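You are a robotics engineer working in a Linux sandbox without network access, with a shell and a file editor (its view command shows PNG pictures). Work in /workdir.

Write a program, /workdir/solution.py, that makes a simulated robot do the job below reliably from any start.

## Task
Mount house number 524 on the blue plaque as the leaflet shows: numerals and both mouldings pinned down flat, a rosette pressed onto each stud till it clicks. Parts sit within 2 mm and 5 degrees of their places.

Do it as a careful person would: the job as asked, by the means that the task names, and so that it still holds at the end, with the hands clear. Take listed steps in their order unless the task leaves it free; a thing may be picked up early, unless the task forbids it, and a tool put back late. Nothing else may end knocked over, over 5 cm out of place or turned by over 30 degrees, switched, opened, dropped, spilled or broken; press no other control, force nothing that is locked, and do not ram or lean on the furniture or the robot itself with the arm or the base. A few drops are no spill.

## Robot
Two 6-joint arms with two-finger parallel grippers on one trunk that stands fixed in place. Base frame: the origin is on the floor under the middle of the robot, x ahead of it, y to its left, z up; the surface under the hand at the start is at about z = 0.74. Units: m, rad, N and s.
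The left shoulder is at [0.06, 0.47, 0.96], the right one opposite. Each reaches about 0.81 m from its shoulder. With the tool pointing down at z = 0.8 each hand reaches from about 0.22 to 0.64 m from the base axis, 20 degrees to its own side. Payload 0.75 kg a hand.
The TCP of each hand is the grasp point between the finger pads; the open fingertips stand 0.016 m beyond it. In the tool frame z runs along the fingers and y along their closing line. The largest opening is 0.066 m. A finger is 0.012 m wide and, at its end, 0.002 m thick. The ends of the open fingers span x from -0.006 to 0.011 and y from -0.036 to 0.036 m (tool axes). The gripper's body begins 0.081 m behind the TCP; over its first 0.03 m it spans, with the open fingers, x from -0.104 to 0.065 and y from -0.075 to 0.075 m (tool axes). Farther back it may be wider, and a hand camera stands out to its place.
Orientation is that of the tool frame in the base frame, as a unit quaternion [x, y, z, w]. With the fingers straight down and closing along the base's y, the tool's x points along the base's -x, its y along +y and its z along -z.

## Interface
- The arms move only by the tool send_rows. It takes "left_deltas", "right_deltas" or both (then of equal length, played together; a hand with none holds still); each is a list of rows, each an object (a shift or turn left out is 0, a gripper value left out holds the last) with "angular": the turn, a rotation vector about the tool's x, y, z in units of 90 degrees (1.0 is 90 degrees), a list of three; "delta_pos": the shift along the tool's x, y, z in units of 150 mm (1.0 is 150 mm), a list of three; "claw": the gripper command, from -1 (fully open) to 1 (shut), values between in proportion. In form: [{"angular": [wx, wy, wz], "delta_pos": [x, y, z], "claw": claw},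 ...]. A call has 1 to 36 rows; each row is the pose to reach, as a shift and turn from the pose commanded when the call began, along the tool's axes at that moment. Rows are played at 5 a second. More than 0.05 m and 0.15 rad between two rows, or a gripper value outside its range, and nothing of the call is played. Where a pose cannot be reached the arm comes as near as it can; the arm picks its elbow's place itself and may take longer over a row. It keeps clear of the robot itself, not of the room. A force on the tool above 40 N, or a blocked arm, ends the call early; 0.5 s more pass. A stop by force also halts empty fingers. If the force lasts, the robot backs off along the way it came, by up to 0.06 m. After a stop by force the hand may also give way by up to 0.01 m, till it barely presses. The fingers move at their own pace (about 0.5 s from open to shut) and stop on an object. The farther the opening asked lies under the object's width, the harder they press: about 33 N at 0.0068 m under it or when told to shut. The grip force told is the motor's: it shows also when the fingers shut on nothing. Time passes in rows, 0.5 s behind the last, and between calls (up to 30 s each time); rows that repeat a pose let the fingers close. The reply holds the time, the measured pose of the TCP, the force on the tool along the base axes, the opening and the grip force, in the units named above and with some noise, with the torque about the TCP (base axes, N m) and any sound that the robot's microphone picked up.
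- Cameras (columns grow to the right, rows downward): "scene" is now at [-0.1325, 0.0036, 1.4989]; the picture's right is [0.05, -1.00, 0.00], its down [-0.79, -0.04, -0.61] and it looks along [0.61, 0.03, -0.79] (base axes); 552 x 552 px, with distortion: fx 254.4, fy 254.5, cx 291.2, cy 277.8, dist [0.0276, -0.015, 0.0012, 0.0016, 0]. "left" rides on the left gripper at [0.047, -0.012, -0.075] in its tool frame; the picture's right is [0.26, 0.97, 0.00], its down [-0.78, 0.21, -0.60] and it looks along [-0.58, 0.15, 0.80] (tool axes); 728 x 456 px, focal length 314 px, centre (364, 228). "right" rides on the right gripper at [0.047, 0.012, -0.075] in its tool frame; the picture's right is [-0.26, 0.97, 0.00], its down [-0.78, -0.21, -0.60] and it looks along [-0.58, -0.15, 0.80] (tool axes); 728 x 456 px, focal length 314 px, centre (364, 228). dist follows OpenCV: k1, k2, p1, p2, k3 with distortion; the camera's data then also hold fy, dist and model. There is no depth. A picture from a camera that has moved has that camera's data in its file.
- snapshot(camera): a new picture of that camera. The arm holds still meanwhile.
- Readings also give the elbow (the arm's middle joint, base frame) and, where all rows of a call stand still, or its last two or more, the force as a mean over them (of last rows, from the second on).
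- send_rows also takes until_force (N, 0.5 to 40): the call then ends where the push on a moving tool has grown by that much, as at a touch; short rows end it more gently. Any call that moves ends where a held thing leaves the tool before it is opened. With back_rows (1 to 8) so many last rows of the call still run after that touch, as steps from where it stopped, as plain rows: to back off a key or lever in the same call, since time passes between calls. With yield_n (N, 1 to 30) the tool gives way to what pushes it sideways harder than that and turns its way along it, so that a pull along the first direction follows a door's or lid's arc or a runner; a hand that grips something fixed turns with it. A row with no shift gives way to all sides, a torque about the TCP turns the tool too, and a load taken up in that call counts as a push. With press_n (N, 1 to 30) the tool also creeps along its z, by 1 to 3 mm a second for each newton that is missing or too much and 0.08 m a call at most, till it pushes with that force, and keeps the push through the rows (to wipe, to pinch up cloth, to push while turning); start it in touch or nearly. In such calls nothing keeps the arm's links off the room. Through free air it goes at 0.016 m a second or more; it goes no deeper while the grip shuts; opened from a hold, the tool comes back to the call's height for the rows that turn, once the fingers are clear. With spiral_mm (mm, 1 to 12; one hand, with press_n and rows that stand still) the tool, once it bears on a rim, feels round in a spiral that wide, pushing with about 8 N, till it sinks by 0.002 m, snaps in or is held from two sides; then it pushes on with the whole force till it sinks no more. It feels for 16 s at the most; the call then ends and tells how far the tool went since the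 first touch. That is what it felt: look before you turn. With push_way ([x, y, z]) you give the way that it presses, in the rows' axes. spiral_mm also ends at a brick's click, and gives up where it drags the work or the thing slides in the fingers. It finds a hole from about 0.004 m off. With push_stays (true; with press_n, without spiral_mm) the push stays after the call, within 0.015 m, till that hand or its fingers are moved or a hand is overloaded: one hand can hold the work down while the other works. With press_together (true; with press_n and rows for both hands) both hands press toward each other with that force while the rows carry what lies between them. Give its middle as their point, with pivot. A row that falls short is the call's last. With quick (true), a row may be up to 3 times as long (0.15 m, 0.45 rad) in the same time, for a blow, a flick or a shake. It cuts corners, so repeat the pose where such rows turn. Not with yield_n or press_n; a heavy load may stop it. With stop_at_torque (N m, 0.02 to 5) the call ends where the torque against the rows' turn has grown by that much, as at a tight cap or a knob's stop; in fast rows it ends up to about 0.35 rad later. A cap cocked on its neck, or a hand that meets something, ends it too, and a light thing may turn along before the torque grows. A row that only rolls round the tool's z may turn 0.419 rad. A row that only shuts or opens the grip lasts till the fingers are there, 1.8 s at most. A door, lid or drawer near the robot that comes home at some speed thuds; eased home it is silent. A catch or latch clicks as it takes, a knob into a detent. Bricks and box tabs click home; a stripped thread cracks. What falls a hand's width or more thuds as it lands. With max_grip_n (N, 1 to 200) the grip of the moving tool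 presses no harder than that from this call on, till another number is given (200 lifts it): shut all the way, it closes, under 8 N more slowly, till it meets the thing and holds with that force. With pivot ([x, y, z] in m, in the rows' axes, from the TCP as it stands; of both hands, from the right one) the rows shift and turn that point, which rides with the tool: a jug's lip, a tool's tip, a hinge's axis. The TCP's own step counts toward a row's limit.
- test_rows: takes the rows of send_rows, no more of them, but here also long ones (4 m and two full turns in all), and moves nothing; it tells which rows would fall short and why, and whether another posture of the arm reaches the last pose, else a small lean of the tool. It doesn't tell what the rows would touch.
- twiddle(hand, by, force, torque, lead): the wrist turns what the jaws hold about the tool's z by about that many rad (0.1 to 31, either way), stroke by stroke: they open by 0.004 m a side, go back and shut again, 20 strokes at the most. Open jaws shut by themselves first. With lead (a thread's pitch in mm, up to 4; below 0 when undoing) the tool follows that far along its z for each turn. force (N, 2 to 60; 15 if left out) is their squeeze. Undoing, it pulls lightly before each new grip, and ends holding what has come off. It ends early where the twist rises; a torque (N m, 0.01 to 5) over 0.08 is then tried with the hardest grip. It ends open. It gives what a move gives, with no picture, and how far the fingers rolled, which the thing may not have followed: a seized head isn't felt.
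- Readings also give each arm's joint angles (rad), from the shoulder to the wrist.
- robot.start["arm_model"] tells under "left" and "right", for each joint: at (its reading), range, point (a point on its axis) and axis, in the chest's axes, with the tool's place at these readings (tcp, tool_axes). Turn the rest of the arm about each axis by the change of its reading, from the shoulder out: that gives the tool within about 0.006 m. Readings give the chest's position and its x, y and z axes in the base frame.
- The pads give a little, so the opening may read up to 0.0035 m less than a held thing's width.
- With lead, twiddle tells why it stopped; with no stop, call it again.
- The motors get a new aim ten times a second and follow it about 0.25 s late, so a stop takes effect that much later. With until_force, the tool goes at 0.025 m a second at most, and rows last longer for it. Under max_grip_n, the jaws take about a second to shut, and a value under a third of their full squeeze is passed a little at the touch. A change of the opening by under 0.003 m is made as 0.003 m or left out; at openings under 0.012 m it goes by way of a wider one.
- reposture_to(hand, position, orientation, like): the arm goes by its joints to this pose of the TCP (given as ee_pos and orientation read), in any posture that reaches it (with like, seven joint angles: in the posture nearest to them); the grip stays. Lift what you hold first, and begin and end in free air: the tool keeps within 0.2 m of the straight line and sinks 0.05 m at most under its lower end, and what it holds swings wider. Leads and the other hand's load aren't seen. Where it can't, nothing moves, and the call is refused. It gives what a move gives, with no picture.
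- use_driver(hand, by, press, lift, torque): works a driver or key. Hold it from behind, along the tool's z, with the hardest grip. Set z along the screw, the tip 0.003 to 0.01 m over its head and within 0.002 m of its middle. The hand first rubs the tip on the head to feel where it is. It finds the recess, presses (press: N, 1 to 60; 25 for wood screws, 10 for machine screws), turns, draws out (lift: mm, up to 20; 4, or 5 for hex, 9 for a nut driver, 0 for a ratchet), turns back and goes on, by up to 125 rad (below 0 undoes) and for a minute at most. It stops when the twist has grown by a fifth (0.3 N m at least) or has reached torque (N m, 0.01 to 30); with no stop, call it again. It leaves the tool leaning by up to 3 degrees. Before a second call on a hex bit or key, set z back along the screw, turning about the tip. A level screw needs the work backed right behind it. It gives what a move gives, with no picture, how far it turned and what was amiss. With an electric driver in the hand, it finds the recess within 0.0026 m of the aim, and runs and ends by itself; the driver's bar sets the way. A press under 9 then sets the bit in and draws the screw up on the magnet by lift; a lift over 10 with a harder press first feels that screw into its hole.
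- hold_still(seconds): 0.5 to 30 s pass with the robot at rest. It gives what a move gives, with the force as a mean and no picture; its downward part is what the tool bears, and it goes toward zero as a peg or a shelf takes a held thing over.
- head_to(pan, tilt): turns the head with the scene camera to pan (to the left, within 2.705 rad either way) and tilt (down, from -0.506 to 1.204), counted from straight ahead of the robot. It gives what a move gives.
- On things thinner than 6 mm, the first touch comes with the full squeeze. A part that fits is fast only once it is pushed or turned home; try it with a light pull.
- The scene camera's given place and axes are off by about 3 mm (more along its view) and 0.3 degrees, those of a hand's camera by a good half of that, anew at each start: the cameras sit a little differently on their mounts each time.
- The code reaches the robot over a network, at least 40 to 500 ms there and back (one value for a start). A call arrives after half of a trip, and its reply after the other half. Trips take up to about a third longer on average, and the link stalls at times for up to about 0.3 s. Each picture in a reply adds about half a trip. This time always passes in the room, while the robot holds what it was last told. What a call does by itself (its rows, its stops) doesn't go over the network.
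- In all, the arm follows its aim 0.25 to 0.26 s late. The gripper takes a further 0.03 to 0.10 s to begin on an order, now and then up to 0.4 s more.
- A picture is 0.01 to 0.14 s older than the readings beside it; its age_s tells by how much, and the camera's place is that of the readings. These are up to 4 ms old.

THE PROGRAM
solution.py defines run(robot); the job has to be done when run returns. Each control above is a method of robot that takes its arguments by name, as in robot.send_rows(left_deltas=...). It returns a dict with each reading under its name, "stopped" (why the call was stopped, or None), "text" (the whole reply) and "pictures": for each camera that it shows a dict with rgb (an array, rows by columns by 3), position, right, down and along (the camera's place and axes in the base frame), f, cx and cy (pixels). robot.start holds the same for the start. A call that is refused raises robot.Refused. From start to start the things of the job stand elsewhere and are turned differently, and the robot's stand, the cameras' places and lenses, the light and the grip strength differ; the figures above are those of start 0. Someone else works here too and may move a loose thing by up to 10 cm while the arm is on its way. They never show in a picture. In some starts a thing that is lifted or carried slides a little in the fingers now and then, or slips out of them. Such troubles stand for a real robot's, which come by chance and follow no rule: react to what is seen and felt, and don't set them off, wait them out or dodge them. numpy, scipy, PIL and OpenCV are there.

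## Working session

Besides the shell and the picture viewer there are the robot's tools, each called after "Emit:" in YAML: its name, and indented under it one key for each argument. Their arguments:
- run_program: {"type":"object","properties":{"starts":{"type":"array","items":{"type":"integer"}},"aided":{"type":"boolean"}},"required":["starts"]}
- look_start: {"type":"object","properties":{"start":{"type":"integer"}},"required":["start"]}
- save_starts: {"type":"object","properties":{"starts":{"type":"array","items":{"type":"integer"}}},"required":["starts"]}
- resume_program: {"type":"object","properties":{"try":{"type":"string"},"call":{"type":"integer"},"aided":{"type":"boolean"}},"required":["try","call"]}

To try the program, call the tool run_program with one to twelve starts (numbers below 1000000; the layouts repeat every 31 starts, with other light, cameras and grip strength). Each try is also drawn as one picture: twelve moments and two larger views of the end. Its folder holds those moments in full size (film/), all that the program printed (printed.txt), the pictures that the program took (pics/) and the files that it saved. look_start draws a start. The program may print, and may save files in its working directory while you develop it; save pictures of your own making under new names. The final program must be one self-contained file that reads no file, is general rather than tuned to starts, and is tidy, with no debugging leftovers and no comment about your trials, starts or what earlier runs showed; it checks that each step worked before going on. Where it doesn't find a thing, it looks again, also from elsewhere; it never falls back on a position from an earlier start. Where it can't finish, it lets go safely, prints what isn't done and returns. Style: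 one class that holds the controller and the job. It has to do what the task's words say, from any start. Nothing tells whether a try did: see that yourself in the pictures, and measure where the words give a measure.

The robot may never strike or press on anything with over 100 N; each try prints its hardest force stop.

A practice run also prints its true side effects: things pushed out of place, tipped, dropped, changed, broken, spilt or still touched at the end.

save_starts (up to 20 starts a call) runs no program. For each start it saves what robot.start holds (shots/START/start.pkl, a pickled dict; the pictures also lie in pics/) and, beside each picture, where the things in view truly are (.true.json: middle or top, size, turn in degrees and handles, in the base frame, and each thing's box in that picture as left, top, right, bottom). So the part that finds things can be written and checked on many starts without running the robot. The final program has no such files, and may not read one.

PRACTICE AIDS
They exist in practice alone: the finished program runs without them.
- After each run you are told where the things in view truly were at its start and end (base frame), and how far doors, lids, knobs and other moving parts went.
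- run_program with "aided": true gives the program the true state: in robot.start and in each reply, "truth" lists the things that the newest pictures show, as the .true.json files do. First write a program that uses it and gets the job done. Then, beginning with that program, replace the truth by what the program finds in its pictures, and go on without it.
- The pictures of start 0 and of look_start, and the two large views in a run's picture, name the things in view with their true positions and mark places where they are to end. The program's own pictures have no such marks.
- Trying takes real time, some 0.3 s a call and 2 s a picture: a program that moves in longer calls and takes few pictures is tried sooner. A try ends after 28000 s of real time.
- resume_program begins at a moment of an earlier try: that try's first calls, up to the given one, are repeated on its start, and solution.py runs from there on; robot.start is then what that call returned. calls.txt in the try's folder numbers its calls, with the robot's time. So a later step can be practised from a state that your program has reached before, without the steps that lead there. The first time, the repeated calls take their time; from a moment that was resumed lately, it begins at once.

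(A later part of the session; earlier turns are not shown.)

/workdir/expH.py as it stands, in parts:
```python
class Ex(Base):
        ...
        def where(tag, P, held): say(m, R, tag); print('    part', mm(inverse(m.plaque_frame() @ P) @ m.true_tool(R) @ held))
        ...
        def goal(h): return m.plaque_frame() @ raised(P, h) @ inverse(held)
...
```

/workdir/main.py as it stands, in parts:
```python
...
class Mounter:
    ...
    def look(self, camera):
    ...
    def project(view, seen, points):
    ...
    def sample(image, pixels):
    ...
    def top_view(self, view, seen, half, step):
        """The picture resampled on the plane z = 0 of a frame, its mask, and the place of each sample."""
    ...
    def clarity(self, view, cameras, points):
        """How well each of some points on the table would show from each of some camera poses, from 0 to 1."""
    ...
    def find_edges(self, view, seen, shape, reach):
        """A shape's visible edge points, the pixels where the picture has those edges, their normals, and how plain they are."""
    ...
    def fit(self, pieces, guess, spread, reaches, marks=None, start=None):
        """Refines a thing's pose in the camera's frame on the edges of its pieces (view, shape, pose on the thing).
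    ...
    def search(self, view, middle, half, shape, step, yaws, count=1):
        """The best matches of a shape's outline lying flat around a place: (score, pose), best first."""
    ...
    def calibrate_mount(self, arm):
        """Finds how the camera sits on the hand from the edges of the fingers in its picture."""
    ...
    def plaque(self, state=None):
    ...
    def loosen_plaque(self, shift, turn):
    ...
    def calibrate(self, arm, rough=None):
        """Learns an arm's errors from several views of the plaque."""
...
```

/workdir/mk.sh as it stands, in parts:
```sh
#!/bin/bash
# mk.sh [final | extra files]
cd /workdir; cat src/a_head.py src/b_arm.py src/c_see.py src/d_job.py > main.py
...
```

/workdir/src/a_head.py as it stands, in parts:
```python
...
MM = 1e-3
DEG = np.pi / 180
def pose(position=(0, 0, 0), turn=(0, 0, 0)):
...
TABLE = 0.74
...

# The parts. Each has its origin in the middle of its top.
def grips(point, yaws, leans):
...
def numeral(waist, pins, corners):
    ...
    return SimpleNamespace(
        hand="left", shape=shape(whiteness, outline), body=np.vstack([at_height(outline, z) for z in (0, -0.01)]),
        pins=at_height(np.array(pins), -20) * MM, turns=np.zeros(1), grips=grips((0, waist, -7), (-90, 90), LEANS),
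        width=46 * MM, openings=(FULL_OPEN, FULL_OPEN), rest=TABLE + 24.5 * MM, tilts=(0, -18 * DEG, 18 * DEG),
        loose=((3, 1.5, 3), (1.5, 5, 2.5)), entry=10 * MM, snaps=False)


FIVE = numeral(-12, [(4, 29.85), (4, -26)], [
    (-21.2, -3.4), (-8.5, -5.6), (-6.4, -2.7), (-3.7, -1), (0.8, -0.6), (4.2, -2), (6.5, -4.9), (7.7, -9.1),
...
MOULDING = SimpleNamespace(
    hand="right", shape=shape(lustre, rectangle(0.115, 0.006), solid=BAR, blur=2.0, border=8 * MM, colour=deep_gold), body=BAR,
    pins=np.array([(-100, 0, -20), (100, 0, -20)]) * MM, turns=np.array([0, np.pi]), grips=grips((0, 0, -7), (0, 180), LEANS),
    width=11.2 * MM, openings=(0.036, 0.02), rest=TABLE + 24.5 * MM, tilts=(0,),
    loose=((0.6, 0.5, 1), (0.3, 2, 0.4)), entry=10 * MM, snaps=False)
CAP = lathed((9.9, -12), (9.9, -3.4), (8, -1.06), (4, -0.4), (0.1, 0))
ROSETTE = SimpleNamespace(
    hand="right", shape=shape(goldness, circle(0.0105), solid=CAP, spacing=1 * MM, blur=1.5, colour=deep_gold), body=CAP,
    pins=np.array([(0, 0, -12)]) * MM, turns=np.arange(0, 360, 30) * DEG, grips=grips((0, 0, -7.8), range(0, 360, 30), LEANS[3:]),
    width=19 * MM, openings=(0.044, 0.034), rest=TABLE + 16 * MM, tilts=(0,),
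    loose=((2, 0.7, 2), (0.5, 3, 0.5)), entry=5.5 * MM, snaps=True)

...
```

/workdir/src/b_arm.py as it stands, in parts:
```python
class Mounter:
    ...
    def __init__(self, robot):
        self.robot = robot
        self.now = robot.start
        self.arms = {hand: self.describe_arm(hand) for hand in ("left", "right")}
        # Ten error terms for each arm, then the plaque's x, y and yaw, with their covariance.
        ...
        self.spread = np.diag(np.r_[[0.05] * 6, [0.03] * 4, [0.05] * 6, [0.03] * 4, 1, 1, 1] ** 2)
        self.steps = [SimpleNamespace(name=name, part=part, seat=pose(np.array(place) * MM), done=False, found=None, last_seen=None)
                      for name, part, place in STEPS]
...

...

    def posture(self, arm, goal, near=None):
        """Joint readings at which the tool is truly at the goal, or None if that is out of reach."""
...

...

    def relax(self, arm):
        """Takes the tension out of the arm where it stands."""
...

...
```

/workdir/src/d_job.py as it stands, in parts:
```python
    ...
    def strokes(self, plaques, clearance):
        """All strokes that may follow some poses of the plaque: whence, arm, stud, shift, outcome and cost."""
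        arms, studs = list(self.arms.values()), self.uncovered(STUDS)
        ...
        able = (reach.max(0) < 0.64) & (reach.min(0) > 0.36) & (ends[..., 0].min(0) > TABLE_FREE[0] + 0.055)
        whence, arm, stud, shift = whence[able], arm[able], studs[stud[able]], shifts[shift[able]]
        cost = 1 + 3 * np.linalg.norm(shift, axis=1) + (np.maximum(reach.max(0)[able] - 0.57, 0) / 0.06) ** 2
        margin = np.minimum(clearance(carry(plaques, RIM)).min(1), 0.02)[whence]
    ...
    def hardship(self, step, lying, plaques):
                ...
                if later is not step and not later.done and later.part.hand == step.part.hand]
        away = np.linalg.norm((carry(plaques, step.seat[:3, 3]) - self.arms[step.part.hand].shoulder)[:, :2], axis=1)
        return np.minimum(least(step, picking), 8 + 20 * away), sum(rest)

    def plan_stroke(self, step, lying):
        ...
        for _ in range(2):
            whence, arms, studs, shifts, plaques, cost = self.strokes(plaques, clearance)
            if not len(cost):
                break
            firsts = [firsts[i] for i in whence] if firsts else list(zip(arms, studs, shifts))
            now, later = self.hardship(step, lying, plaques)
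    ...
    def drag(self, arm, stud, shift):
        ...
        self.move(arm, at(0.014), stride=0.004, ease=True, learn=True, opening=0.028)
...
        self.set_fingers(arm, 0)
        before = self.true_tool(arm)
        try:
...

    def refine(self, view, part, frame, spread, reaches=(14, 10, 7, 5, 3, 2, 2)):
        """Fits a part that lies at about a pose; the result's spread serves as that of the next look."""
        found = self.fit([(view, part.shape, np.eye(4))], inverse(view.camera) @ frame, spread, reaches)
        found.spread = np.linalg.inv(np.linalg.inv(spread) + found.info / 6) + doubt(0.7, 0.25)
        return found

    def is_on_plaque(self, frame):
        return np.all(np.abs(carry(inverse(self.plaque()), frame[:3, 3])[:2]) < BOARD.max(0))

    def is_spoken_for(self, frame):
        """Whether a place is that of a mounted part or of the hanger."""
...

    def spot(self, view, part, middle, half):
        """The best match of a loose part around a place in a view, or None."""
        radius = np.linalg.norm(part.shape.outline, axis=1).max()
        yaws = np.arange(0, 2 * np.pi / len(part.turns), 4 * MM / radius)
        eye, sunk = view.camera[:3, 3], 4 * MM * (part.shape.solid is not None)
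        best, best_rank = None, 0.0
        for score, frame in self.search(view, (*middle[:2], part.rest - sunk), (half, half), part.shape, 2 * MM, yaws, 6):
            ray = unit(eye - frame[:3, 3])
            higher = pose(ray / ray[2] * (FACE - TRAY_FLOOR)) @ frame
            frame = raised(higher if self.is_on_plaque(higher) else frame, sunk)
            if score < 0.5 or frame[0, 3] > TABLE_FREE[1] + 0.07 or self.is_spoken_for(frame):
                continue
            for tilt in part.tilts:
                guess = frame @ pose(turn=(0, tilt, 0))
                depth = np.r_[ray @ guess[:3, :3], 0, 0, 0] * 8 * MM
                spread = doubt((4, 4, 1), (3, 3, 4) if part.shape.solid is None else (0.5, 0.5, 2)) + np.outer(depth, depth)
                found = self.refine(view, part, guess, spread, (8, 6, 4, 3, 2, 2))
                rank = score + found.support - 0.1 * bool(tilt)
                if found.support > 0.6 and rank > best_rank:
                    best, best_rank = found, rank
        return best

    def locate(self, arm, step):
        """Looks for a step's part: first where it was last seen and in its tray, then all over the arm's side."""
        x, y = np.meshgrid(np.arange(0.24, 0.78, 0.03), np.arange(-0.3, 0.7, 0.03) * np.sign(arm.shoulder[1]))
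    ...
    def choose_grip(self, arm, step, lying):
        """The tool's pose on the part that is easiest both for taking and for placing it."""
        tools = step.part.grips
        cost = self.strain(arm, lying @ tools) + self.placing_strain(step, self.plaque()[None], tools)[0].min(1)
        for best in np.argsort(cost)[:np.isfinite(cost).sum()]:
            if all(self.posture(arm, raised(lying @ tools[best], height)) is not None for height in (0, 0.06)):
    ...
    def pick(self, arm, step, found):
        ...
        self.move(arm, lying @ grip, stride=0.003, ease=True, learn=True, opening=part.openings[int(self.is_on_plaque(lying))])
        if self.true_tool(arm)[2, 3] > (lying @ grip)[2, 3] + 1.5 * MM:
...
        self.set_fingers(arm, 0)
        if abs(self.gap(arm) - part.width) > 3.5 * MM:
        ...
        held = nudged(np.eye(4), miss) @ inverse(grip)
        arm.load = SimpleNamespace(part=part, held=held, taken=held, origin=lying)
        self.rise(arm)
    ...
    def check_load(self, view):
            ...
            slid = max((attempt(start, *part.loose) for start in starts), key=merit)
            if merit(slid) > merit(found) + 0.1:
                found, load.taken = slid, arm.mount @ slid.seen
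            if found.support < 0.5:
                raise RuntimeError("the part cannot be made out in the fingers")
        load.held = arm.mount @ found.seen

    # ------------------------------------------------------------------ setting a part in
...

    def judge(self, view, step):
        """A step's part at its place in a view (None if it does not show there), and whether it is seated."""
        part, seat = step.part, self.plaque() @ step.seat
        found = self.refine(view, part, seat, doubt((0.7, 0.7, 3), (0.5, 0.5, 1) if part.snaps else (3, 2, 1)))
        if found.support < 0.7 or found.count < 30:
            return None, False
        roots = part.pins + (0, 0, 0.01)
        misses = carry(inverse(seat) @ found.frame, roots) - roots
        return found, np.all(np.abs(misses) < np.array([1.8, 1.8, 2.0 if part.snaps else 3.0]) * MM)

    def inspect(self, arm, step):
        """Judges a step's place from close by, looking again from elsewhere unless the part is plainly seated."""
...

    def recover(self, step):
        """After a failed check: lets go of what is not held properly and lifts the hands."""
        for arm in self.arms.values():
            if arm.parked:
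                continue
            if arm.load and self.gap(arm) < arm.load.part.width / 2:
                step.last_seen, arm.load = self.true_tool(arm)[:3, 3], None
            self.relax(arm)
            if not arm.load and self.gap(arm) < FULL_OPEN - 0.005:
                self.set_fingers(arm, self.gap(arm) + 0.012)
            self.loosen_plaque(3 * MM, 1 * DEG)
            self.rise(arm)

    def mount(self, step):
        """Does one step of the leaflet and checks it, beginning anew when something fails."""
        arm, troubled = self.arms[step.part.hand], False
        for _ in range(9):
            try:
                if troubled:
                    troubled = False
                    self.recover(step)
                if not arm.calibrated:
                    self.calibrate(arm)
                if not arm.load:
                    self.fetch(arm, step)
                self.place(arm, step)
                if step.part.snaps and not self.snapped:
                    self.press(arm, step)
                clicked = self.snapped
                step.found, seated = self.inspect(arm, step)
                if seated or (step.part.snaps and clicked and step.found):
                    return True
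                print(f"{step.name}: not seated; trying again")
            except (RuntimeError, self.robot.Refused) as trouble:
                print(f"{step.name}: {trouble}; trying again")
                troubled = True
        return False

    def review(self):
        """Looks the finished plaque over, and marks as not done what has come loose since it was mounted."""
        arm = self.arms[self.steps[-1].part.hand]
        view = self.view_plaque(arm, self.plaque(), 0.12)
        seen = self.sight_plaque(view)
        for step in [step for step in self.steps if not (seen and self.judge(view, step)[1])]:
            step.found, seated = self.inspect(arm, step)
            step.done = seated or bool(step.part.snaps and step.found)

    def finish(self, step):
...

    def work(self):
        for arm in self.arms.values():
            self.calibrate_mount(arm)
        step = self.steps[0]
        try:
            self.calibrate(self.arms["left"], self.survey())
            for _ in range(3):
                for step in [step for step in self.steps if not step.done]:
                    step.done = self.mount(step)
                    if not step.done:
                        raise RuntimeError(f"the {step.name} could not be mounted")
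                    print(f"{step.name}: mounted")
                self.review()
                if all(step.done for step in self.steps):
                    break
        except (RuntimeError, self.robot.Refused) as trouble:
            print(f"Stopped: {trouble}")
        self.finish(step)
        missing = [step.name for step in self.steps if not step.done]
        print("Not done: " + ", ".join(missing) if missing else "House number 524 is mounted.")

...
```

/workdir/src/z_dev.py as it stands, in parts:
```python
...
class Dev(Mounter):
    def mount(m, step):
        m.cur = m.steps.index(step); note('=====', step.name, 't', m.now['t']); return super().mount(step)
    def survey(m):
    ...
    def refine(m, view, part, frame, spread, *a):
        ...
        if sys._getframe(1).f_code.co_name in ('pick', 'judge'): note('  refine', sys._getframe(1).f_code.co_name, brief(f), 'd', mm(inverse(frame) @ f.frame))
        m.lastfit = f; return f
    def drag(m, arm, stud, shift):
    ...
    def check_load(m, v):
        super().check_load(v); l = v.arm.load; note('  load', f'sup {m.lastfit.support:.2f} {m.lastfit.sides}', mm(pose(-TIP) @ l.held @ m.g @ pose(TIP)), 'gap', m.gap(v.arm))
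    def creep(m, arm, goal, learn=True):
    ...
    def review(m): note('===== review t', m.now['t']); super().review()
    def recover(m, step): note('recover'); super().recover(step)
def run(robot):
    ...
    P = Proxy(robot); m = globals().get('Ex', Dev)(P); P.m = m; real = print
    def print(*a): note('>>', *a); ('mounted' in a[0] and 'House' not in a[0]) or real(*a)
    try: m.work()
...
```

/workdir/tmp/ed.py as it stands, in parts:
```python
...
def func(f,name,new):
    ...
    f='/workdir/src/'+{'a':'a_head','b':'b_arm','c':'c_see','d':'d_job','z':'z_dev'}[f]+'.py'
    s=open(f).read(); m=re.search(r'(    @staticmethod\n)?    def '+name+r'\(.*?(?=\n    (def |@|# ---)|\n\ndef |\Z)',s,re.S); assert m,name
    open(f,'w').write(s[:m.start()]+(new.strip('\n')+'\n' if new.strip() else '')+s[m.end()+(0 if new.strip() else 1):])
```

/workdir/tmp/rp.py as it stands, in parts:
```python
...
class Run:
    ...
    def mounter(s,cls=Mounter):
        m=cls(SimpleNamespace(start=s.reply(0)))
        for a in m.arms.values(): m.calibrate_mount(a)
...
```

```bash
cd /workdir/tmp; cat > v2.py <<'EOF'
from rp import *
R=Run(26,4)
print(R.log[525][2]['text'][640:1400])
EOF
python3 v2.py; cd ..; for s in 3 4 5 7 11; do echo start $s; grep "=====\|drag\|grip lean" runs/026_start$s/notes.txt | cut -c1-110 | awk '/=====/{printf "\n%s %s %s t=%s: ",$3,$4,$5,$NF} /drag/{printf "DRAG-%s ",substr($3,1,1)} /grip lean/{printf "[lean %s %s %s] ",$4,$6,$7}'; echo; done
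```

```text
hand out of reach, approached as far as the arm can: row 8 (row 8: the arm would meet the robot's body; short by 0.006 m and 0.0 rad)
right joints allow a turn about the tool's z of: [0.873, -0.524]
chest position: [-0.0001, 0.0, 0.9602]
chest axes: [[1.0, 0.0, 0.0], [0.0, 1.0, 0.0], [0.0, 0.0, 1.0]]
head pan, tilt: [-0.019, 0.714]
start 3

numeral 5 t t=24.6: [lean 0 0.3 0.02] 
numeral 2 t t=62.8: DRAG-r [lean 0 0.0 0.02] 
numeral 4 t t=151.5: [lean 0 0.0 0.24] 
upper moulding t t=193.1: DRAG-l [lean 0 0.02 0.0] 
lower moulding t t=333.7: [lean 8 0.16 0.16] 
upper left rosette t=376.2: [lean 16 0.7 0.93] 
upper right rosette t=427.5: DRAG-l [lean 0 0.0 0.11] 
lower left rosette t=499.4: DRAG-l [lean 8 0.16 0.33] DRAG-l [lean 24 1.47 1.43] 
lower right rosette t=616.8: 
m.steps.index(step); note('=====', step.name, t=super().mount(step): 
start 4

numeral 5 t t=26.3: DRAG-l [lean 16 1.12 0.69] 
numeral 2 t t=102.9: [lean 0 0.02 0.03] 
numeral 4 t t=143.5: [lean 0 0.01 0.03] 
upper moulding t t=188.0: DRAG-l [lean 8 0.16 0.72] [lean 16 1.31 0.71] [lean 16 1.36 0.72] [lean 16 1.22 0.67] [lean 16 1.18 0.67] [lean 16 1.25 0.66] 
lower moulding t t=632.4: DRAG-r [lean 8 0.16 0.19] 
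upper left rosette t=701.7: DRAG-r [lean 0 0.0 0.05] 
upper right rosette t=770.6: [lean 0 0.0 0.99] 
lower left rosette t=820.0: [lean 16 0.64 0.69] 
lower right rosette t=859.8: [lean 32 3.19 2.65] 
start 5

numeral 5 t t=27.7: DRAG-l [lean 16 0.81 1.12] 
numeral 2 t t=102.0: [lean 0 0.01 0.05] 
numeral 4 t t=150.7: [lean 0 0.14 0.05] 
upper moulding t t=193.8: DRAG-l [lean 8 0.16 0.23] 
lower moulding t t=317.7: DRAG-r [lean 8 0.16 0.83] 
upper left rosette t=385.4: DRAG-r [lean 0 0.0 0.08] [lean 0 0.0 0.08] 
upper right rosette t=459.0: [lean 0 0.0 0.0] 
lower left rosette t=497.6: [lean 16 0.66 1.05] 
lower right rosette t=537.2: [lean 32 3.93 2.58] 
review t 578.9 t=578.9: 
start 7

numeral 5 t t=25.2: [lean 8 0.16 0.68] 
numeral 2 t t=62.1: [lean 8 0.18 0.45] 
numeral 4 t t=106.0: [lean 0 0.23 0.02] 
upper moulding t t=151.9: DRAG-r [lean 0 0.0 0.0] 
lower moulding t t=239.7: [lean 0 0.0 0.0] 
upper left rosette t=276.9: [lean 16 0.81 1.65] 
upper right rosette t=320.9: [lean 0 0.0 1.09] 
lower left rosette t=378.3: [lean 24 1.51 2.0] 
lower right rosette t=419.1: [lean 8 0.16 0.5] 
review t 473.2 t=473.2: 
start 11

numeral 5 t t=25.4: [lean 0 0.0 0.29] 
numeral 2 t t=65.9: [lean 0 0.0 0.29] 
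numeral 4 t t=116.2: DRAG-l [lean 0 0.0 0.17] 
upper moulding t t=189.2: DRAG-l DRAG-r [lean 0 0.0 0.07] 
lower moulding t t=317.5: [lean 0 0.21 0.0] 
upper left rosette t=356.3: [lean 0 0.0 0.0] 
upper right rosette t=394.2: DRAG-r DRAG-l DRAG-r DRAG-l [lean 8 0.16 0.85] 
lower left rosette t=556.7: [lean 0 0.0 0.59] 
lower right rosette t=594.6: [lean 16 1.43 1.17] 
review t 636.7 t=636.7: 
```

```bash
cd /workdir; ls tmp/*leaf* *leaf* 2>/dev/null; cd tmp; cat > v3.py <<'EOF'
from rp import *
best=[]
for n,s in ((26,7),(26,3),(26,11),(23,0)):
    R=Run(n,s); m=R.mounter()
    for i in R.snaps():
        if R.log[i][1]['camera']=='scene': continue
        v=R.view(m,i)
        P=np.array([(x,y,.745) for x in (.76,.84) for y in (-.2,-.1,0,.1,.2)])
        c=m.clarity(v,v.camera[None],P)[0]
        u=m.project(v,inverse(v.camera),P); vis=m.sample(v.free,u[None])[0]>0
        d=np.linalg.norm(P-v.camera[:3,3],axis=1)
        best.append(((vis/d**3).sum(),n,s,i))
best.sort(reverse=True); print(best[:6]); ims=[]
for _,n,s,i in best[:4]:
    R=Run(n,s); m=R.mounter(); v=R.view(m,i)
    rgb,free,_=m.top_view(v,inverse(v.camera)@flat(.8,0,.742,-np.pi/2),(.3,.12),.0008)
    ims.append(rgb[::-1])
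save(ims,2)
EOF
python3 v3.py
```

```text
[(131.33585752907828, 23, 0, 18), (130.61067173905718, 26, 11, 178), (124.84356301867942, 26, 11, 240), (108.7756705136042, 23, 0, 13), (96.28442688724502, 26, 3, 199), (95.79140891040625, 26, 7, 195)]
```

View /workdir/tmp/m.png

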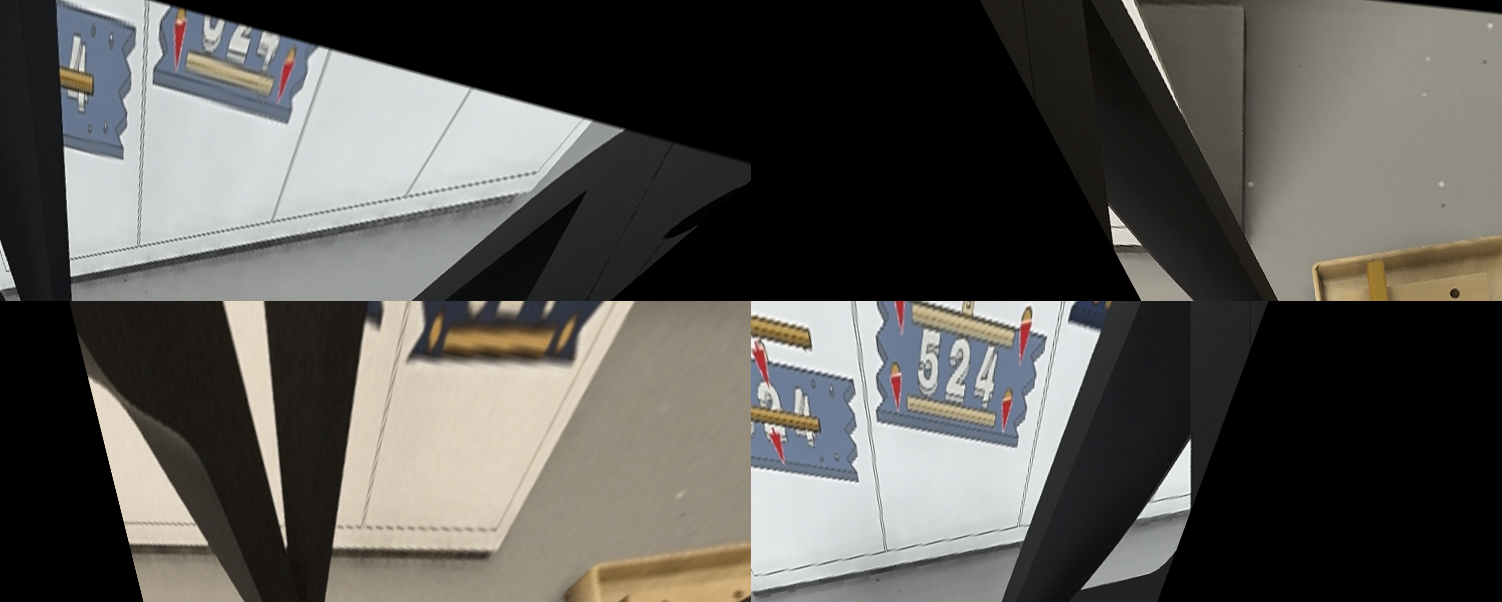

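```bash
cd /workdir/tmp; cat > v4.py <<'EOF'
from rp import *
R=Run(26,26); m=R.mounter(); ims=[]
v=R.view(m,55); l=v.arm.load; part=l.part
spread=doubt(*part.loose,inverse(l.taken)@pose(TIP-(0,0,3*MM)))
f=m.refine(v,part,m.true_tool(v.arm,v.q)@l.taken,spread); print(f.support,f.count,f.sides,mm(inverse(l.taken)@v.arm.mount@f.seen))
P,found,n,plain=m.find_edges(v,f.seen,part.shape,2); u=m.project(v,f.seen,P); miss=((found-u)*n).sum(1)
im,M=crop(v,u.mean(0),130,4)
for a,b,p in zip(M(found),miss,plain): cv2.circle(im,tuple(a.astype(int)),2,(0,0,255) if p<.2 else (0,200,0) if abs(b)<1 else (255,0,0),-1)
save([im],1)
EOF
python3 v4.py
```

```text
0.3253012048192771 54 [ 9 28 23 17] [ 0.06 -1.69  1.93  0.89  0.03 -0.2 ]
```

View /workdir/tmp/m.png

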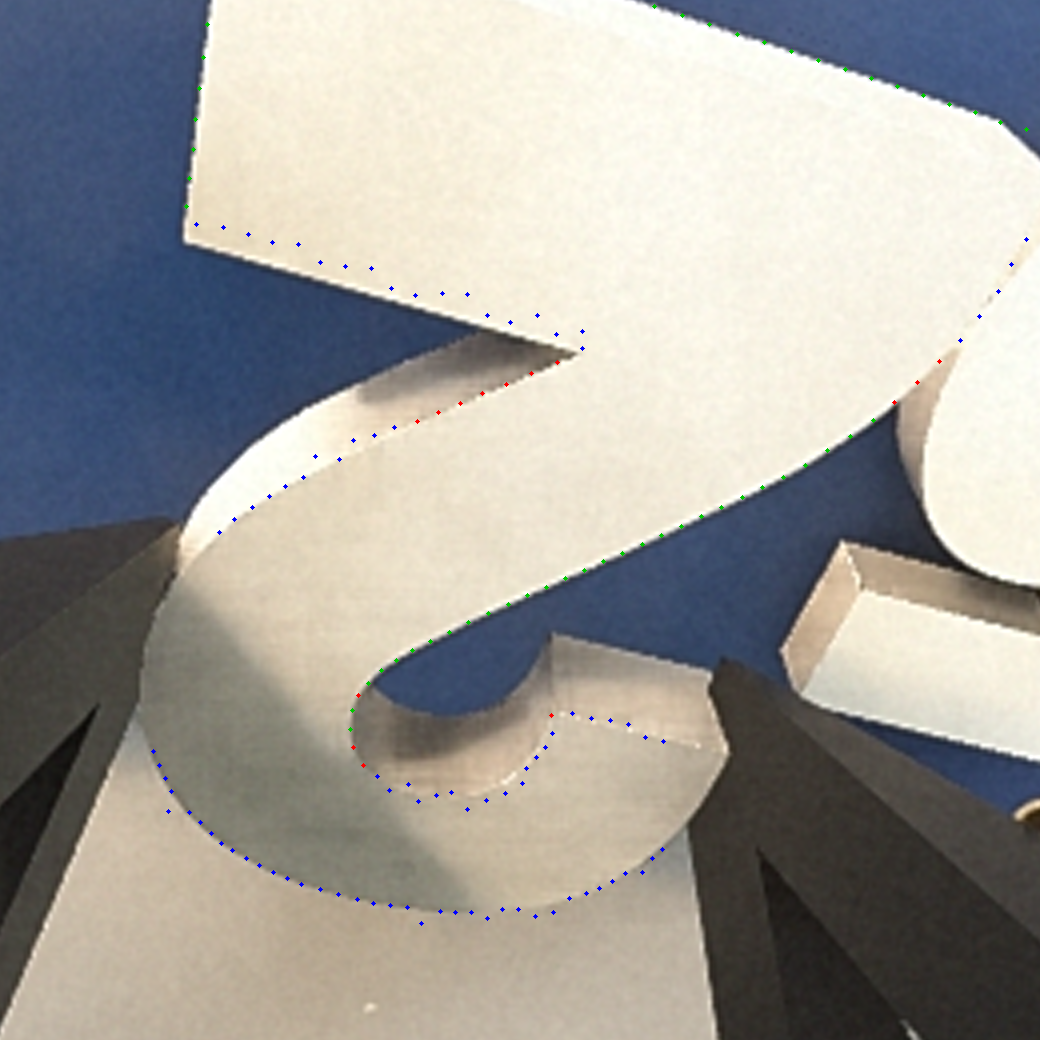

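```bash
cd /workdir/tmp; cat > v5.py <<'EOF'
from rp import *
res=[]
for n,s in ((26,26),(26,4),(26,3),(26,5),(26,7),(26,11),(23,0),(23,1),(23,10)):
    R=Run(n,s); m=R.mounter(); last=None
    for i in R.snaps():
        st=R.log[i][3]
        if R.log[i][1]['camera']!='left' or not st['arms']['left']['load'] or (s==26 and i>58): continue
        v=R.view(m,i); l=v.arm.load; part=l.part; top=part.shape; ext=shape(whiteness,top.outline,10*MM)
        if m.gap(v.arm)<.03: continue
        spread=doubt(*part.loose,inverse(l.taken)@pose(TIP-(0,0,3*MM))); g=inverse(v.arm.mount)@l.taken; out=[]
        for shapes in ((top,),(ext,),(top,ext)):
            f=m.fit([(v,x,np.eye(4)) for x in shapes],g,spread,(14,10,7,5,3,2,2))
            out.append(np.r_[f.support,carry(inverse(g)@f.seen,part.pins).ravel()/MM-part.pins.ravel()/MM])
        res.append(np.r_[s,st['step'],i,np.ravel(out)])
res=np.array(res); np.save('res5.npy',res)
O=res[:,3:].reshape(-1,3,7)
print('support pct',np.percentile(O[:,:,0],[0,5,25,50,75],axis=0).round(2).T)
same=(res[1:,0]==res[:-1,0])&(res[1:,1]==res[:-1,1])
d=np.abs(np.diff(O[:,:,1:],axis=0))[same]
print('successive xy',np.percentile(d[:,:,[0,1,3,4]].max(2),[50,75,90,97],axis=0).round(2).T,'z',np.percentile(d[:,:,[2,5]].max(2),[50,75,90,97],axis=0).round(2).T)
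print('top-vs-others mean',(O[:,1:,1:]-O[:,:1,1:]).mean(0).round(2),np.median(np.abs(O[:,1:,1:]-O[:,:1,1:]),0).round(2))
for r,o in zip(res,O):
    if o[:,0].min()<.6 or np.ptp(o[:,1:],axis=0).max()>1: print(r[:3],*o.round(1))
EOF
python3 v5.py
```

```text
support pct [[0.33 0.59 0.74 0.93 0.99]
 [0.34 0.57 0.75 0.9  0.93]
 [0.49 0.59 0.72 0.89 0.93]]
successive xy [[0.07 0.13 0.27 1.38]
 [0.11 0.2  0.47 1.29]
 [0.12 0.2  0.37 1.25]] z [[0.11 0.17 0.26 0.81]
 [0.15 0.36 0.67 0.92]
 [0.13 0.21 0.31 0.64]]
top-vs-others mean [[ 0.09 -0.2  -0.01  0.05 -0.19  0.08]
 [ 0.08 -0.19  0.03  0.07 -0.19  0.22]] [[0.1  0.28 0.19 0.1  0.27 0.25]
 [0.08 0.17 0.09 0.06 0.17 0.2 ]]
[26.  1. 55.] [ 0.3  0.2 -1.4  2.4 -0.  -1.4  1.5] [ 0.7  0.4 -0.3 -0.7  0.2 -0.3  0. ] [ 0.6  0.5 -0.2 -0.5  0.3 -0.2  0.1]
[26.  1. 58.] [ 0.3 -0.1 -1.4  2.4 -0.2 -1.4  1.5] [ 0.7  0.1 -0.3 -0.8 -0.  -0.3 -0. ] [ 0.6  0.1 -0.3 -0.6  0.1 -0.3  0.1]
[ 4.  0. 40.] [ 0.8 -0.2 -0.3 -0.4  0.1 -0.3 -0.3] [ 0.8  0.1 -1.4  0.3  0.2 -1.4  0.7] [ 0.7 -0.1 -1.  -0.   0.2 -1.   0.3]
[ 4.  0. 42.] [ 0.6 -0.2 -0.4 -0.4  0.1 -0.4 -0.3] [ 0.7 -0.4 -2.   0.5  0.  -2.   1.2] [ 0.6 -0.4 -1.3  0.1  0.2 -1.3  0.6]
[ 4.  2. 94.] [ 0.5  0.4  0.9 -0.1  0.2  0.9  0. ] [ 0.5  0.4  0.2 -0.3  0.3  0.2  0.8] [0.5 0.4 0.5 0.  0.3 0.4 0.6]
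[ 3.  0. 27.] [ 0.7  0.4  0.2 -0.1  0.2  0.2 -0. ] [ 0.6  0.6 -0.1  0.1  0.2 -0.1  0.3] [ 0.6  0.5 -0.  -0.   0.2 -0.   0.4]
[  3.   2. 100.] [0.6 0.3 0.1 0.1 0.2 0.1 0.2] [ 0.3 -0.6 -0.5  8.3 -0.3 -0.1  2. ] [ 0.6  0.3 -0.4  0.1  0.2 -0.4  0.8]
[ 5.  0. 41.] [ 0.6 -0.   0.2 -0.2  0.3  0.2 -0. ] [ 0.7 -0.2 -0.8  0.4  0.3 -0.8  0.9] [ 0.6 -0.2 -0.6  0.2  0.4 -0.6  0.7]
[ 5.  2. 94.] [ 0.5  0.  -0.2 -0.3  0.2 -0.1 -0. ] [ 0.6  0.1 -0.7 -0.8  0.3 -0.7  0.4] [ 0.5  0.1 -0.5 -0.2  0.2 -0.5  0.4]
[ 7.  1. 62.] [ 1.  -0.8 -0.7  1.2  2.6 -0.6  1.2] [ 0.6 -0.5  1.2  0.   1.8  1.3 -1.9] [ 0.9 -0.7 -0.8  1.2  2.7 -0.7  1.3]
[ 7.  2. 79.] [ 0.6 -0.2  0.1 -0.1  0.2  0.1  0.1] [ 0.6 -0.2 -0.6 -0.8  0.3 -0.6  0.7] [ 0.6 -0.1 -0.5 -0.2  0.3 -0.5  0.8]
[11.  0. 27.] [ 0.6  0.1 -0.   0.1  0.4 -0.   0.2] [ 0.5  0.2 -0.1  0.3  0.4 -0.1  0.3] [ 0.6  0.2 -0.1  0.2  0.5 -0.1  0.4]
[11.  1. 53.] [ 0.7  0.4 -0.3 -0.2  0.1 -0.3  0.2] [ 0.6  0.6 -0.5 -0.8  0.1 -0.5  0.3] [ 0.7  0.5 -0.3 -0.2  0.1 -0.3  0.3]
[ 0.  0. 65.] [0.6 0.3 0.1 0.3 0.2 0.1 0.2] [ 0.6  0.5 -0.   0.4  0.2 -0.   0.2] [ 0.6  0.4 -0.1  0.4  0.3 -0.1  0.4]
[  0.   1. 105.] [ 1.  -1.2  3.6  0.2  4.5  3.9  0.1] [ 0.7 -1.3  4.4 -0.6  4.5  4.7 -1. ] [ 0.9 -1.2  3.6  0.2  4.5  3.9  0.1]
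[  0.   2. 123.] [ 0.6  0.5 -0.  -0.1  0.2 -0.1 -0.1] [ 0.6  0.6 -0.3 -0.   0.4 -0.4  0.1] [ 0.6  0.7 -0.4  0.2  0.3 -0.5  0.4]
[10.  2. 89.] [ 0.6  0.3  0.1 -0.4  0.1  0.  -0.1] [ 0.6  0.4 -0.3 -0.3  0.2 -0.3  0.2] [ 0.6  0.3 -0.3 -0.2  0.2 -0.3  0.4]
```

```bash
cd /workdir/tmp; cat > v6.py <<'EOF'
from rp import *
import re
for n,s in ((26,4),(26,3),(26,5),(26,7),(26,11),(23,0),(23,1),(23,10)):
    R=Run(n,s); m=R.mounter()
    idx=[int(l.split()[0]) for l in open(R.dir+'/notes.txt') if 'refine judge' in l or 'refine inspect' in l]
    k=0
    for i in sorted(set(idx)):
        st=R.log[i][3]
        if st['step'] not in (3,4) or (s==4 and 180<i<330): continue
        v=R.view(m,i); m.state=R.log[i+1][3]['state']; v.camera=m.true_tool(v.arm,v.q)@v.arm.mount
        seat=m.plaque()@m.steps[st['step']].seat; out=[]
        for z in (10,3.0,1.6):
            B=BAR.copy(); B[:,2]=np.maximum(B[:,2],-z*MM); sh=shape(lustre,MOULDING.shape.outline,solid=B,blur=2.)
            f=m.fit([(v,sh,np.eye(4))],inverse(v.camera)@seat,doubt((.7,.7,3),(.3,2,1)),(14,10,7,5,3,2,2))
            r=MOULDING.pins+(0,0,.02); d=(carry(inverse(seat)@f.frame,r)-r)/MM
            out.append(f'{f.support:.2f} y {d[:,1].round(1)} z {d[:,2].round(1)}')
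        print(s,i,st['step'],' | '.join(out))
EOF
python3 v6.py
```

```text
4 172 3 0.71 y [-0.  -0.5] z [-1.1  0. ] | 0.94 y [0.1 0.3] z [-0.9 -1.8] | 0.95 y [-0.  -0.1] z [-1. -1.]
4 174 3 0.63 y [-0.2 -0.4] z [-1.  -0.6] | 0.87 y [0.  0.2] z [-0.8 -1.8] | 0.87 y [-0.1 -0. ] z [-0.9 -1.4]
4 372 3 0.70 y [-0.2 -0.2] z [-0.7 -0. ] | 0.95 y [-0.1  0.5] z [-0.4 -1.5] | 0.95 y [-0.3  0.1] z [-0.6 -0.7]
4 374 3 0.59 y [-0.3 -0.1] z [-0.4 -0.5] | 0.84 y [-0.2  0.4] z [-0.1 -1.5] | 0.85 y [-0.3  0.3] z [-0.3 -1.3]
4 412 4 0.99 y [-0.  -0.5] z [-0.9 -1.4] | 0.96 y [ 0.1 -0.1] z [-0.5 -1.8] | 0.96 y [ 0.  -0.4] z [-0.8 -1.6]
3 190 3 0.98 y [-0.1 -0.1] z [-0.1  0.6] | 0.53 y [-0.2  0.4] z [ 0.1 -0.2] | 0.53 y [-0.2  0.4] z [ 0.1 -0.2]
3 218 4 0.87 y [-0.2 -0.5] z [-0.4  1.3] | 0.64 y [-0.2  0.1] z [-0.4 -0.3] | 0.75 y [-0.2 -0.3] z [-0.4  0.6]
5 169 3 0.98 y [-0.2 -0. ] z [-0.6 -0.6] | 0.94 y [-0.1  0.7] z [-0.2 -1.5] | 0.94 y [-0.3  0.2] z [-0.5 -1. ]
5 206 4 1.00 y [-0.3  0.1] z [-0.3  2. ] | 1.00 y [-0.3  0.1] z [-0.3  2.5] | 0.99 y [-0.3  0.1] z [-0.3  2.4]
7 143 3 0.99 y [ 0.1 -0.3] z [-0.7 -0.7] | 0.50 y [-0.1  0. ] z [-0.4 -1. ] | 0.68 y [-0.   0.1] z [-0.4 -1. ]
7 169 4 1.00 y [ 0.4 -0.4] z [-0.6 -0.2] | 0.66 y [ 0.4 -0. ] z [-0.3 -0.8] | 0.73 y [ 0.5 -0.5] z [-0.5 -0.1]
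11 170 3 1.00 y [ 0.1 -0.4] z [-1.1 -1.4] | 0.85 y [-0.3 -0.6] z [-1.3 -1. ] | 0.85 y [-0.1 -0.5] z [-1.2 -1.2]
11 196 4 1.00 y [ 0.6 -0.4] z [-0.5 -1. ] | 0.57 y [ 0.3 -0.4] z [-0.8 -0.7] | 0.79 y [ 0.4 -0.4] z [-0.7 -0.7]
0 180 3 0.80 y [0.2 0.2] z [ 1.5 -0.2] | 0.68 y [-0.6 -0.3] z [-0.4 -0.1] | 0.85 y [-0.9  0.1] z [-1.1 -0.1]
0 208 4 0.96 y [0.1 0.2] z [ 0.7 -0.6] | 0.67 y [-0.4 -0.1] z [-0.1 -0.3] | 0.75 y [-0.5  0.2] z [-0.4 -0.4]
1 170 3 1.00 y [-0.2  0.2] z [-0.8 -1.7] | 0.78 y [-0.2  0.7] z [-0.4 -2.1] | 0.82 y [-0.3  0.7] z [-0.5 -2.2]
1 207 4 1.00 y [ 0.4 -0.4] z [-0.8 -0.4] | 0.88 y [ 0.5 -0. ] z [-0.4 -0.6] | 0.88 y [ 0.4 -0.2] z [-0.7 -0.5]
10 154 3 0.80 y [-0.2  0.3] z [-0.8 -0. ] | 1.00 y [-0.4 -0.6] z [-0.5 -1.8] | 1.00 y [-0.3  0.1] z [-0.7 -0.5]
10 156 3 0.83 y [0.2 0.1] z [-0.1 -1.7] | 0.50 y [0.4 0.8] z [-6.6 -7. ] | 0.50 y [0.5 1.1] z [-8.  -7.8]
10 194 4 0.99 y [ 0.3 -0.7] z [-0.8 -0.3] | 0.90 y [ 0.4 -0.1] z [-0.3 -0.7] | 0.33 y [ 0.8 -1.7] z [-1.  -5.8]
```

```bash
cd /workdir && cat > tmp/e3.py <<'EOF'
from ed import *
sub('a','''# The parts. Each has its origin in the middle of its top.''','''# The parts. Each has its origin in the middle of its top. Their sides mirror what is round them, so a part may
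# show with or without them: that is its other shape.''')
sub('a','''hand="left", shape=shape(whiteness, outline), body=''','''hand="left", shape=shape(whiteness, outline), other_shape=shape(whiteness, outline, 10 * MM),
        body=''')
sub('a','''colour=deep_gold), body=BAR,
''','''colour=deep_gold),
    other_shape=shape(lustre, solid=BAR[BAR[:, 2] > -2 * MM], blur=2.0), body=BAR,
''')
sub('a','''colour=deep_gold), body=CAP,
''','''colour=deep_gold),
    other_shape=None, body=CAP,
''')
sub('a','entry=10 * MM, snaps=False)\n\n\nFIVE','rocking=(3, 2, 1), entry=10 * MM, snaps=False)\n\n\nFIVE')
sub('a','(0.3, 2, 0.4)), entry','(0.3, 2, 0.4)), rocking=(0.3, 2, 1), entry')
sub('a','(0.5, 3, 0.5)), entry','(0.5, 3, 0.5)), rocking=(0.5, 0.5, 1), entry')
func('d','refine','''
    def refine(self, view, part, frame, spread, reaches=(14, 10, 7, 5, 3, 2, 2)):
        """Fits a part that lies at about a pose; the result's spread serves as that of the next look."""
        found = self.fit([(view, part.shape, np.eye(4))], inverse(view.camera) @ frame, spread, reaches)
        if part.other_shape and found.support < (0.8 if part is MOULDING else 0.55):
            other = self.fit([(view, part.other_shape, np.eye(4))], inverse(view.camera) @ frame, spread, reaches)
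            found = other if other.support > found.support + 0.15 else found
        found.spread = np.linalg.inv(np.linalg.inv(spread) + found.info / 6) + doubt(0.7, 0.25)
        return found
''')
func('d','spot','''
    def spot(self, view, part, middle, half):
        """A loose part around a place in a view, or None. Of several that are plain, it is the one hardest to reach."""
        radius = np.linalg.norm(part.shape.outline, axis=1).max()
        yaws = np.arange(0, 2 * np.pi / len(part.turns), 4 * MM / radius)
        eye, sunk, finds = view.camera[:3, 3], 4 * MM * (part.shape.solid is not None), []
        for score, frame in self.search(view, (*middle[:2], part.rest - sunk), (half, half), part.shape, 2 * MM, yaws, 7):
            ray = unit(eye - frame[:3, 3])
            higher = pose(ray / ray[2] * (FACE - TRAY_FLOOR)) @ frame
            frame = raised(higher if self.is_on_plaque(higher) else frame, sunk)
            if score < 0.5 or frame[0, 3] > TABLE_FREE[1] + 0.07 or self.is_spoken_for(frame):
                continue
            for tilt in part.tilts:
                guess = frame @ pose(turn=(0, tilt, 0))
                depth = np.r_[ray @ guess[:3, :3], 0, 0, 0] * 8 * MM
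                spread = doubt((4, 4, 1), (3, 3, 4) if part.shape.solid is None else (0.5, 0.5, 2)) + np.outer(depth, depth)
                found = self.refine(view, part, guess, spread, (8, 6, 4, 3, 2, 2))
                found.rank = score + found.support - 0.1 * bool(tilt)
                if found.support > 0.6:
                    finds.append(found)
        best = max(finds, key=lambda found: found.rank, default=None)
        rivals = [found for found in finds if part.snaps and found.support > 0.85 and found.rank > best.rank - 0.25]
        return max(rivals, key=lambda found: self.distance(view.arm, found.frame), default=best)
''')
sub('b','''    def posture(self, arm, goal''','''    @staticmethod
    def distance(arm, frames):
        """How far from an arm's shoulder poses lie over the table."""
        return np.linalg.norm(frames[..., :2, 3] - arm.shoulder[:2], axis=-1)

    def posture(self, arm, goal''')
sub('d','''        away = np.linalg.norm((carry(plaques, step.seat[:3, 3]) - self.arms[step.part.hand].shoulder)[:, :2], axis=1)
''','''        away = self.distance(self.arms[step.part.hand], plaques @ step.seat)
''')
func('b','strain','''
    @staticmethod
    def strain(arm, tools):
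        """How awkward tool poses are for an arm: near 0 is easy, infinite is not to be tried."""
        wrist = carry(tools, WRIST) - arm.shoulder
        reach, ahead = np.linalg.norm(wrist, axis=-1), wrist[..., 0] + arm.shoulder[0]
        roll = np.abs(wrap(np.arctan2(wrist[..., 1], wrist[..., 0]) - heading(tools) + np.pi))
        lean = np.arccos(np.clip(-tools[..., 2, 2], -1, 1))
        palm = carry(tools, PALM)
        excess = ((reach - 0.55) / 0.035, (0.43 - reach) / 0.06, (0.26 - ahead) / 0.04, lean / 0.35, roll / 5,
                  (palm[..., 0].max(-1) - TABLE_FREE[1]) / 0.02)
        allowed = ((reach < 0.587) & (ahead > 0.2) & (roll < 2.75) & (tools[..., 0, 3] > TABLE_FREE[0] + 0.03)
                   & (palm[..., 2].min(-1) > TABLE + 0.035))
        return np.where(allowed, sum(np.maximum(each, 0) ** 2 for each in excess), np.inf)
''')
sub('b','''    def relax(self, arm):''','''    def sink_to(self, arm, goal):
        """Where the tool has stuck above a pose, asks the joints for more than is missing."""
        if self.true_tool(arm)[2, 3] > goal[2, 3] + 1.5 * MM:
            q = self.joints(arm)
            self.follow(arm, [q + 1.6 * (self.route(arm, q, goal, 1.0)[-1] - q)], ease=True)

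    def relax(self, arm):''')
sub('d','''        if self.true_tool(arm)[2, 3] > (lying @ grip)[2, 3] + 1.5 * MM:
            self.creep(arm, lying @ grip, learn=False)
''','''        self.sink_to(arm, lying @ grip)
''')
sub('d','''        self.creep(arm, at(-2 * MM), learn=False)
''','''        self.creep(arm, at(-2 * MM), learn=False)
        self.sink_to(arm, at(1 * MM))
''')
sub('d','''        whence, arm, stud, shift = whence[able], arm[able], studs[stud[able]], shifts[shift[able]]
''','''        if not able.any():
            return None
        whence, arm, stud, shift = whence[able], arm[able], studs[stud[able]], shifts[shift[able]]
''')
sub('d','''            whence, arms, studs, shifts, plaques, cost = self.strokes(plaques, clearance)
            if not len(cost):
                break
''','''            strokes = self.strokes(plaques, clearance)
            if not strokes:
                break
            whence, arms, studs, shifts, plaques, cost = strokes
''')
sub('d','''whence, arm, stud, shift, outcome and cost."""''','''whence, arm, stud, shift, outcome and cost; or None."""''')
sub('d','''            if found.support < 0.5:
                raise RuntimeError("the part cannot be made out in the fingers")
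        load.held = arm.mount @ found.seen
''','''        if found.support > 0.45:
            load.held, load.unseen = arm.mount @ found.seen, 0
            return
        load.unseen += 1
        if load.unseen >= 3:
            raise RuntimeError("the part cannot be made out in the fingers")
''')
sub('d','''            if merit(slid) > merit(found) + 0.1:''','''            if slid.support > 0.55 and merit(slid) > merit(found) + 0.1:''')
sub('d','taken=held, origin=lying)','taken=held, origin=lying, unseen=0, setbacks=0)')
sub('d','''        for best in np.argsort(cost)[:np.isfinite(cost).sum()]:''','''        cost += 0.3 * step.setbacks * np.random.default_rng(step.setbacks).random(len(cost))
        for best in np.argsort(cost)[:np.isfinite(cost).sum()]:''')
sub('d','''        """The tool's pose on the part that is easiest both for taking and for placing it."""''',
'''        """The tool's pose on the part that is easiest both for taking and for placing it; after setbacks, another easy one."""''')
sub('b','found=None, last_seen=None)','found=None, last_seen=None, setbacks=0)')
func('d','judge','''
    def judge(self, view, step):
        """A step's part at its place in a view (None if it does not show there), and whether it is seated."""
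        part, seat = step.part, self.plaque() @ step.seat
        found = self.refine(view, part, seat, doubt((0.7, 0.7, 3), part.rocking))
        if found.support < 0.65 or found.count < 30:
            return None, False
        spots = part.pins * (1, 1, 0)
        misses = carry(inverse(seat) @ found.frame, spots) - spots
        return found, np.all(np.abs(misses) < np.array([2.0, 2.0, 2.0 if part.snaps else 3.0]) * MM)
''')
func('d','recover','''
    def recover(self, step):
        """After a failed check: lifts the hands, and lays down a part that has failed to go in again and again."""
        for arm in self.arms.values():
            if arm.parked:
                continue
            if arm.load and self.gap(arm) < arm.load.part.width / 2:
                step.last_seen, arm.load = self.true_tool(arm)[:3, 3], None
            self.relax(arm)
            if not arm.load and self.gap(arm) < FULL_OPEN - 0.005:
                self.set_fingers(arm, self.gap(arm) + 0.012)
            self.loosen_plaque(3 * MM, 1 * DEG)
            self.rise(arm)
            if arm.load:
                arm.load.setbacks += 1
                if arm.load.setbacks >= 2:
                    self.put_down(arm, step)
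''')
func('d','mount','''
    def mount(self, step):
        """Does one step of the leaflet and checks it, beginning anew when something fails."""
        arm, troubled = self.arms[step.part.hand], False
        for step.setbacks in range(12):
            try:
                if troubled:
                    troubled = False
                    self.recover(step)
                if not arm.calibrated:
                    self.calibrate(arm)
                if not arm.load:
                    self.fetch(arm, step)
                self.place(arm, step)
                if step.part.snaps and not self.snapped:
                    self.press(arm, step)
                clicked = self.snapped
                step.found, seated = self.inspect(arm, step)
                if seated or (step.part.snaps and clicked and step.found):
                    step.done = True
                    print(f"{step.name}: mounted")
                    return
                print(f"{step.name}: not seated; trying again")
            except self.troubles as trouble:
                print(f"{step.name}: {trouble}; trying again")
                troubled = True
        raise RuntimeError(f"the {step.name} could not be mounted")

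    def next_step(self):
        """The leaflet's next step, or None. Of like parts, whose order is free, it is the one farthest from the arm."""
        waiting = [step for step in self.steps if not step.done]
        return max((step for step in waiting if step.part is waiting[0].part), default=None,
                   key=lambda step: self.distance(self.arms[step.part.hand], self.plaque() @ step.seat))
''')
sub('d','''            except (RuntimeError, self.robot.Refused) as trouble:
                print(f"The {arm.hand}''','''            except self.troubles as trouble:
                print(f"The {arm.hand}''')
func('d','work','''
    def work(self):
        step = self.steps[0]
        try:
            for arm in self.arms.values():
                self.calibrate_mount(arm)
            self.calibrate(self.arms["left"], self.survey())
            for _ in range(3):
                while self.next_step():
                    step = self.next_step()
                    self.mount(step)
                self.review()
                if not self.next_step():
                    break
        except self.troubles as trouble:
            print(f"Stopped: {trouble}")
        self.finish(step)
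        missing = [step.name for step in self.steps if not step.done]
        print("Not done: " + ", ".join(missing) if missing else "House number 524 is mounted.")
''')
sub('b','''        self.now = robot.start
''','''        self.troubles = (RuntimeError, ValueError, cv2.error, robot.Refused)
        self.now = robot.start
''')
sub('z',"m.cur = m.steps.index(step);","m.cur = [x is step for x in m.steps].index(True);")
sub('z','''        super().check_load(v); l = v.arm.load; note('  load', f'sup {m.lastfit.support:.2f} {m.lastfit.sides}',''','''        m.fits = []; super().check_load(v); l = v.arm.load; f = next((f for f in m.fits if np.allclose(v.arm.mount @ f.seen, l.held)), None); note('  load', f and f'sup {f.support:.2f} {f.sides}',''')
sub('z','m.lastfit = f; return f','m.lastfit = f; m.fits = getattr(m, "fits", [])[-40:] + [f]; return f')
sub('z','''    def recover(m, step)''','''    def sink_to(m, arm, goal):
        e = lambda: ((carry(m.true_tool(arm), TIP) - carry(goal, TIP)) / MM).round(1); a = e(); super().sink_to(arm, goal); note('    sink', a, e())
    def get_in_step(m, arm): note('in step', arm.hand, arm.in_step); super().get_in_step(arm)
    def put_down(m, *a): note('put down'); super().put_down(*a)
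    def recover(m, step)''')
sub('z',"def print(*a): note('>>', *a);","def print(*a): note('>>', *a, traceback.format_exc() if sys.exc_info()[0] not in (None, RuntimeError) else '');")
EOF
cd tmp && python3 e3.py; sed -i 's/SimpleNamespace(start=s.reply(0))/SimpleNamespace(start=s.reply(0),Refused=KeyError)/' rp.py; cd ..; ./mk.sh; python3 -c "import main"
```

```text
(no output)
```

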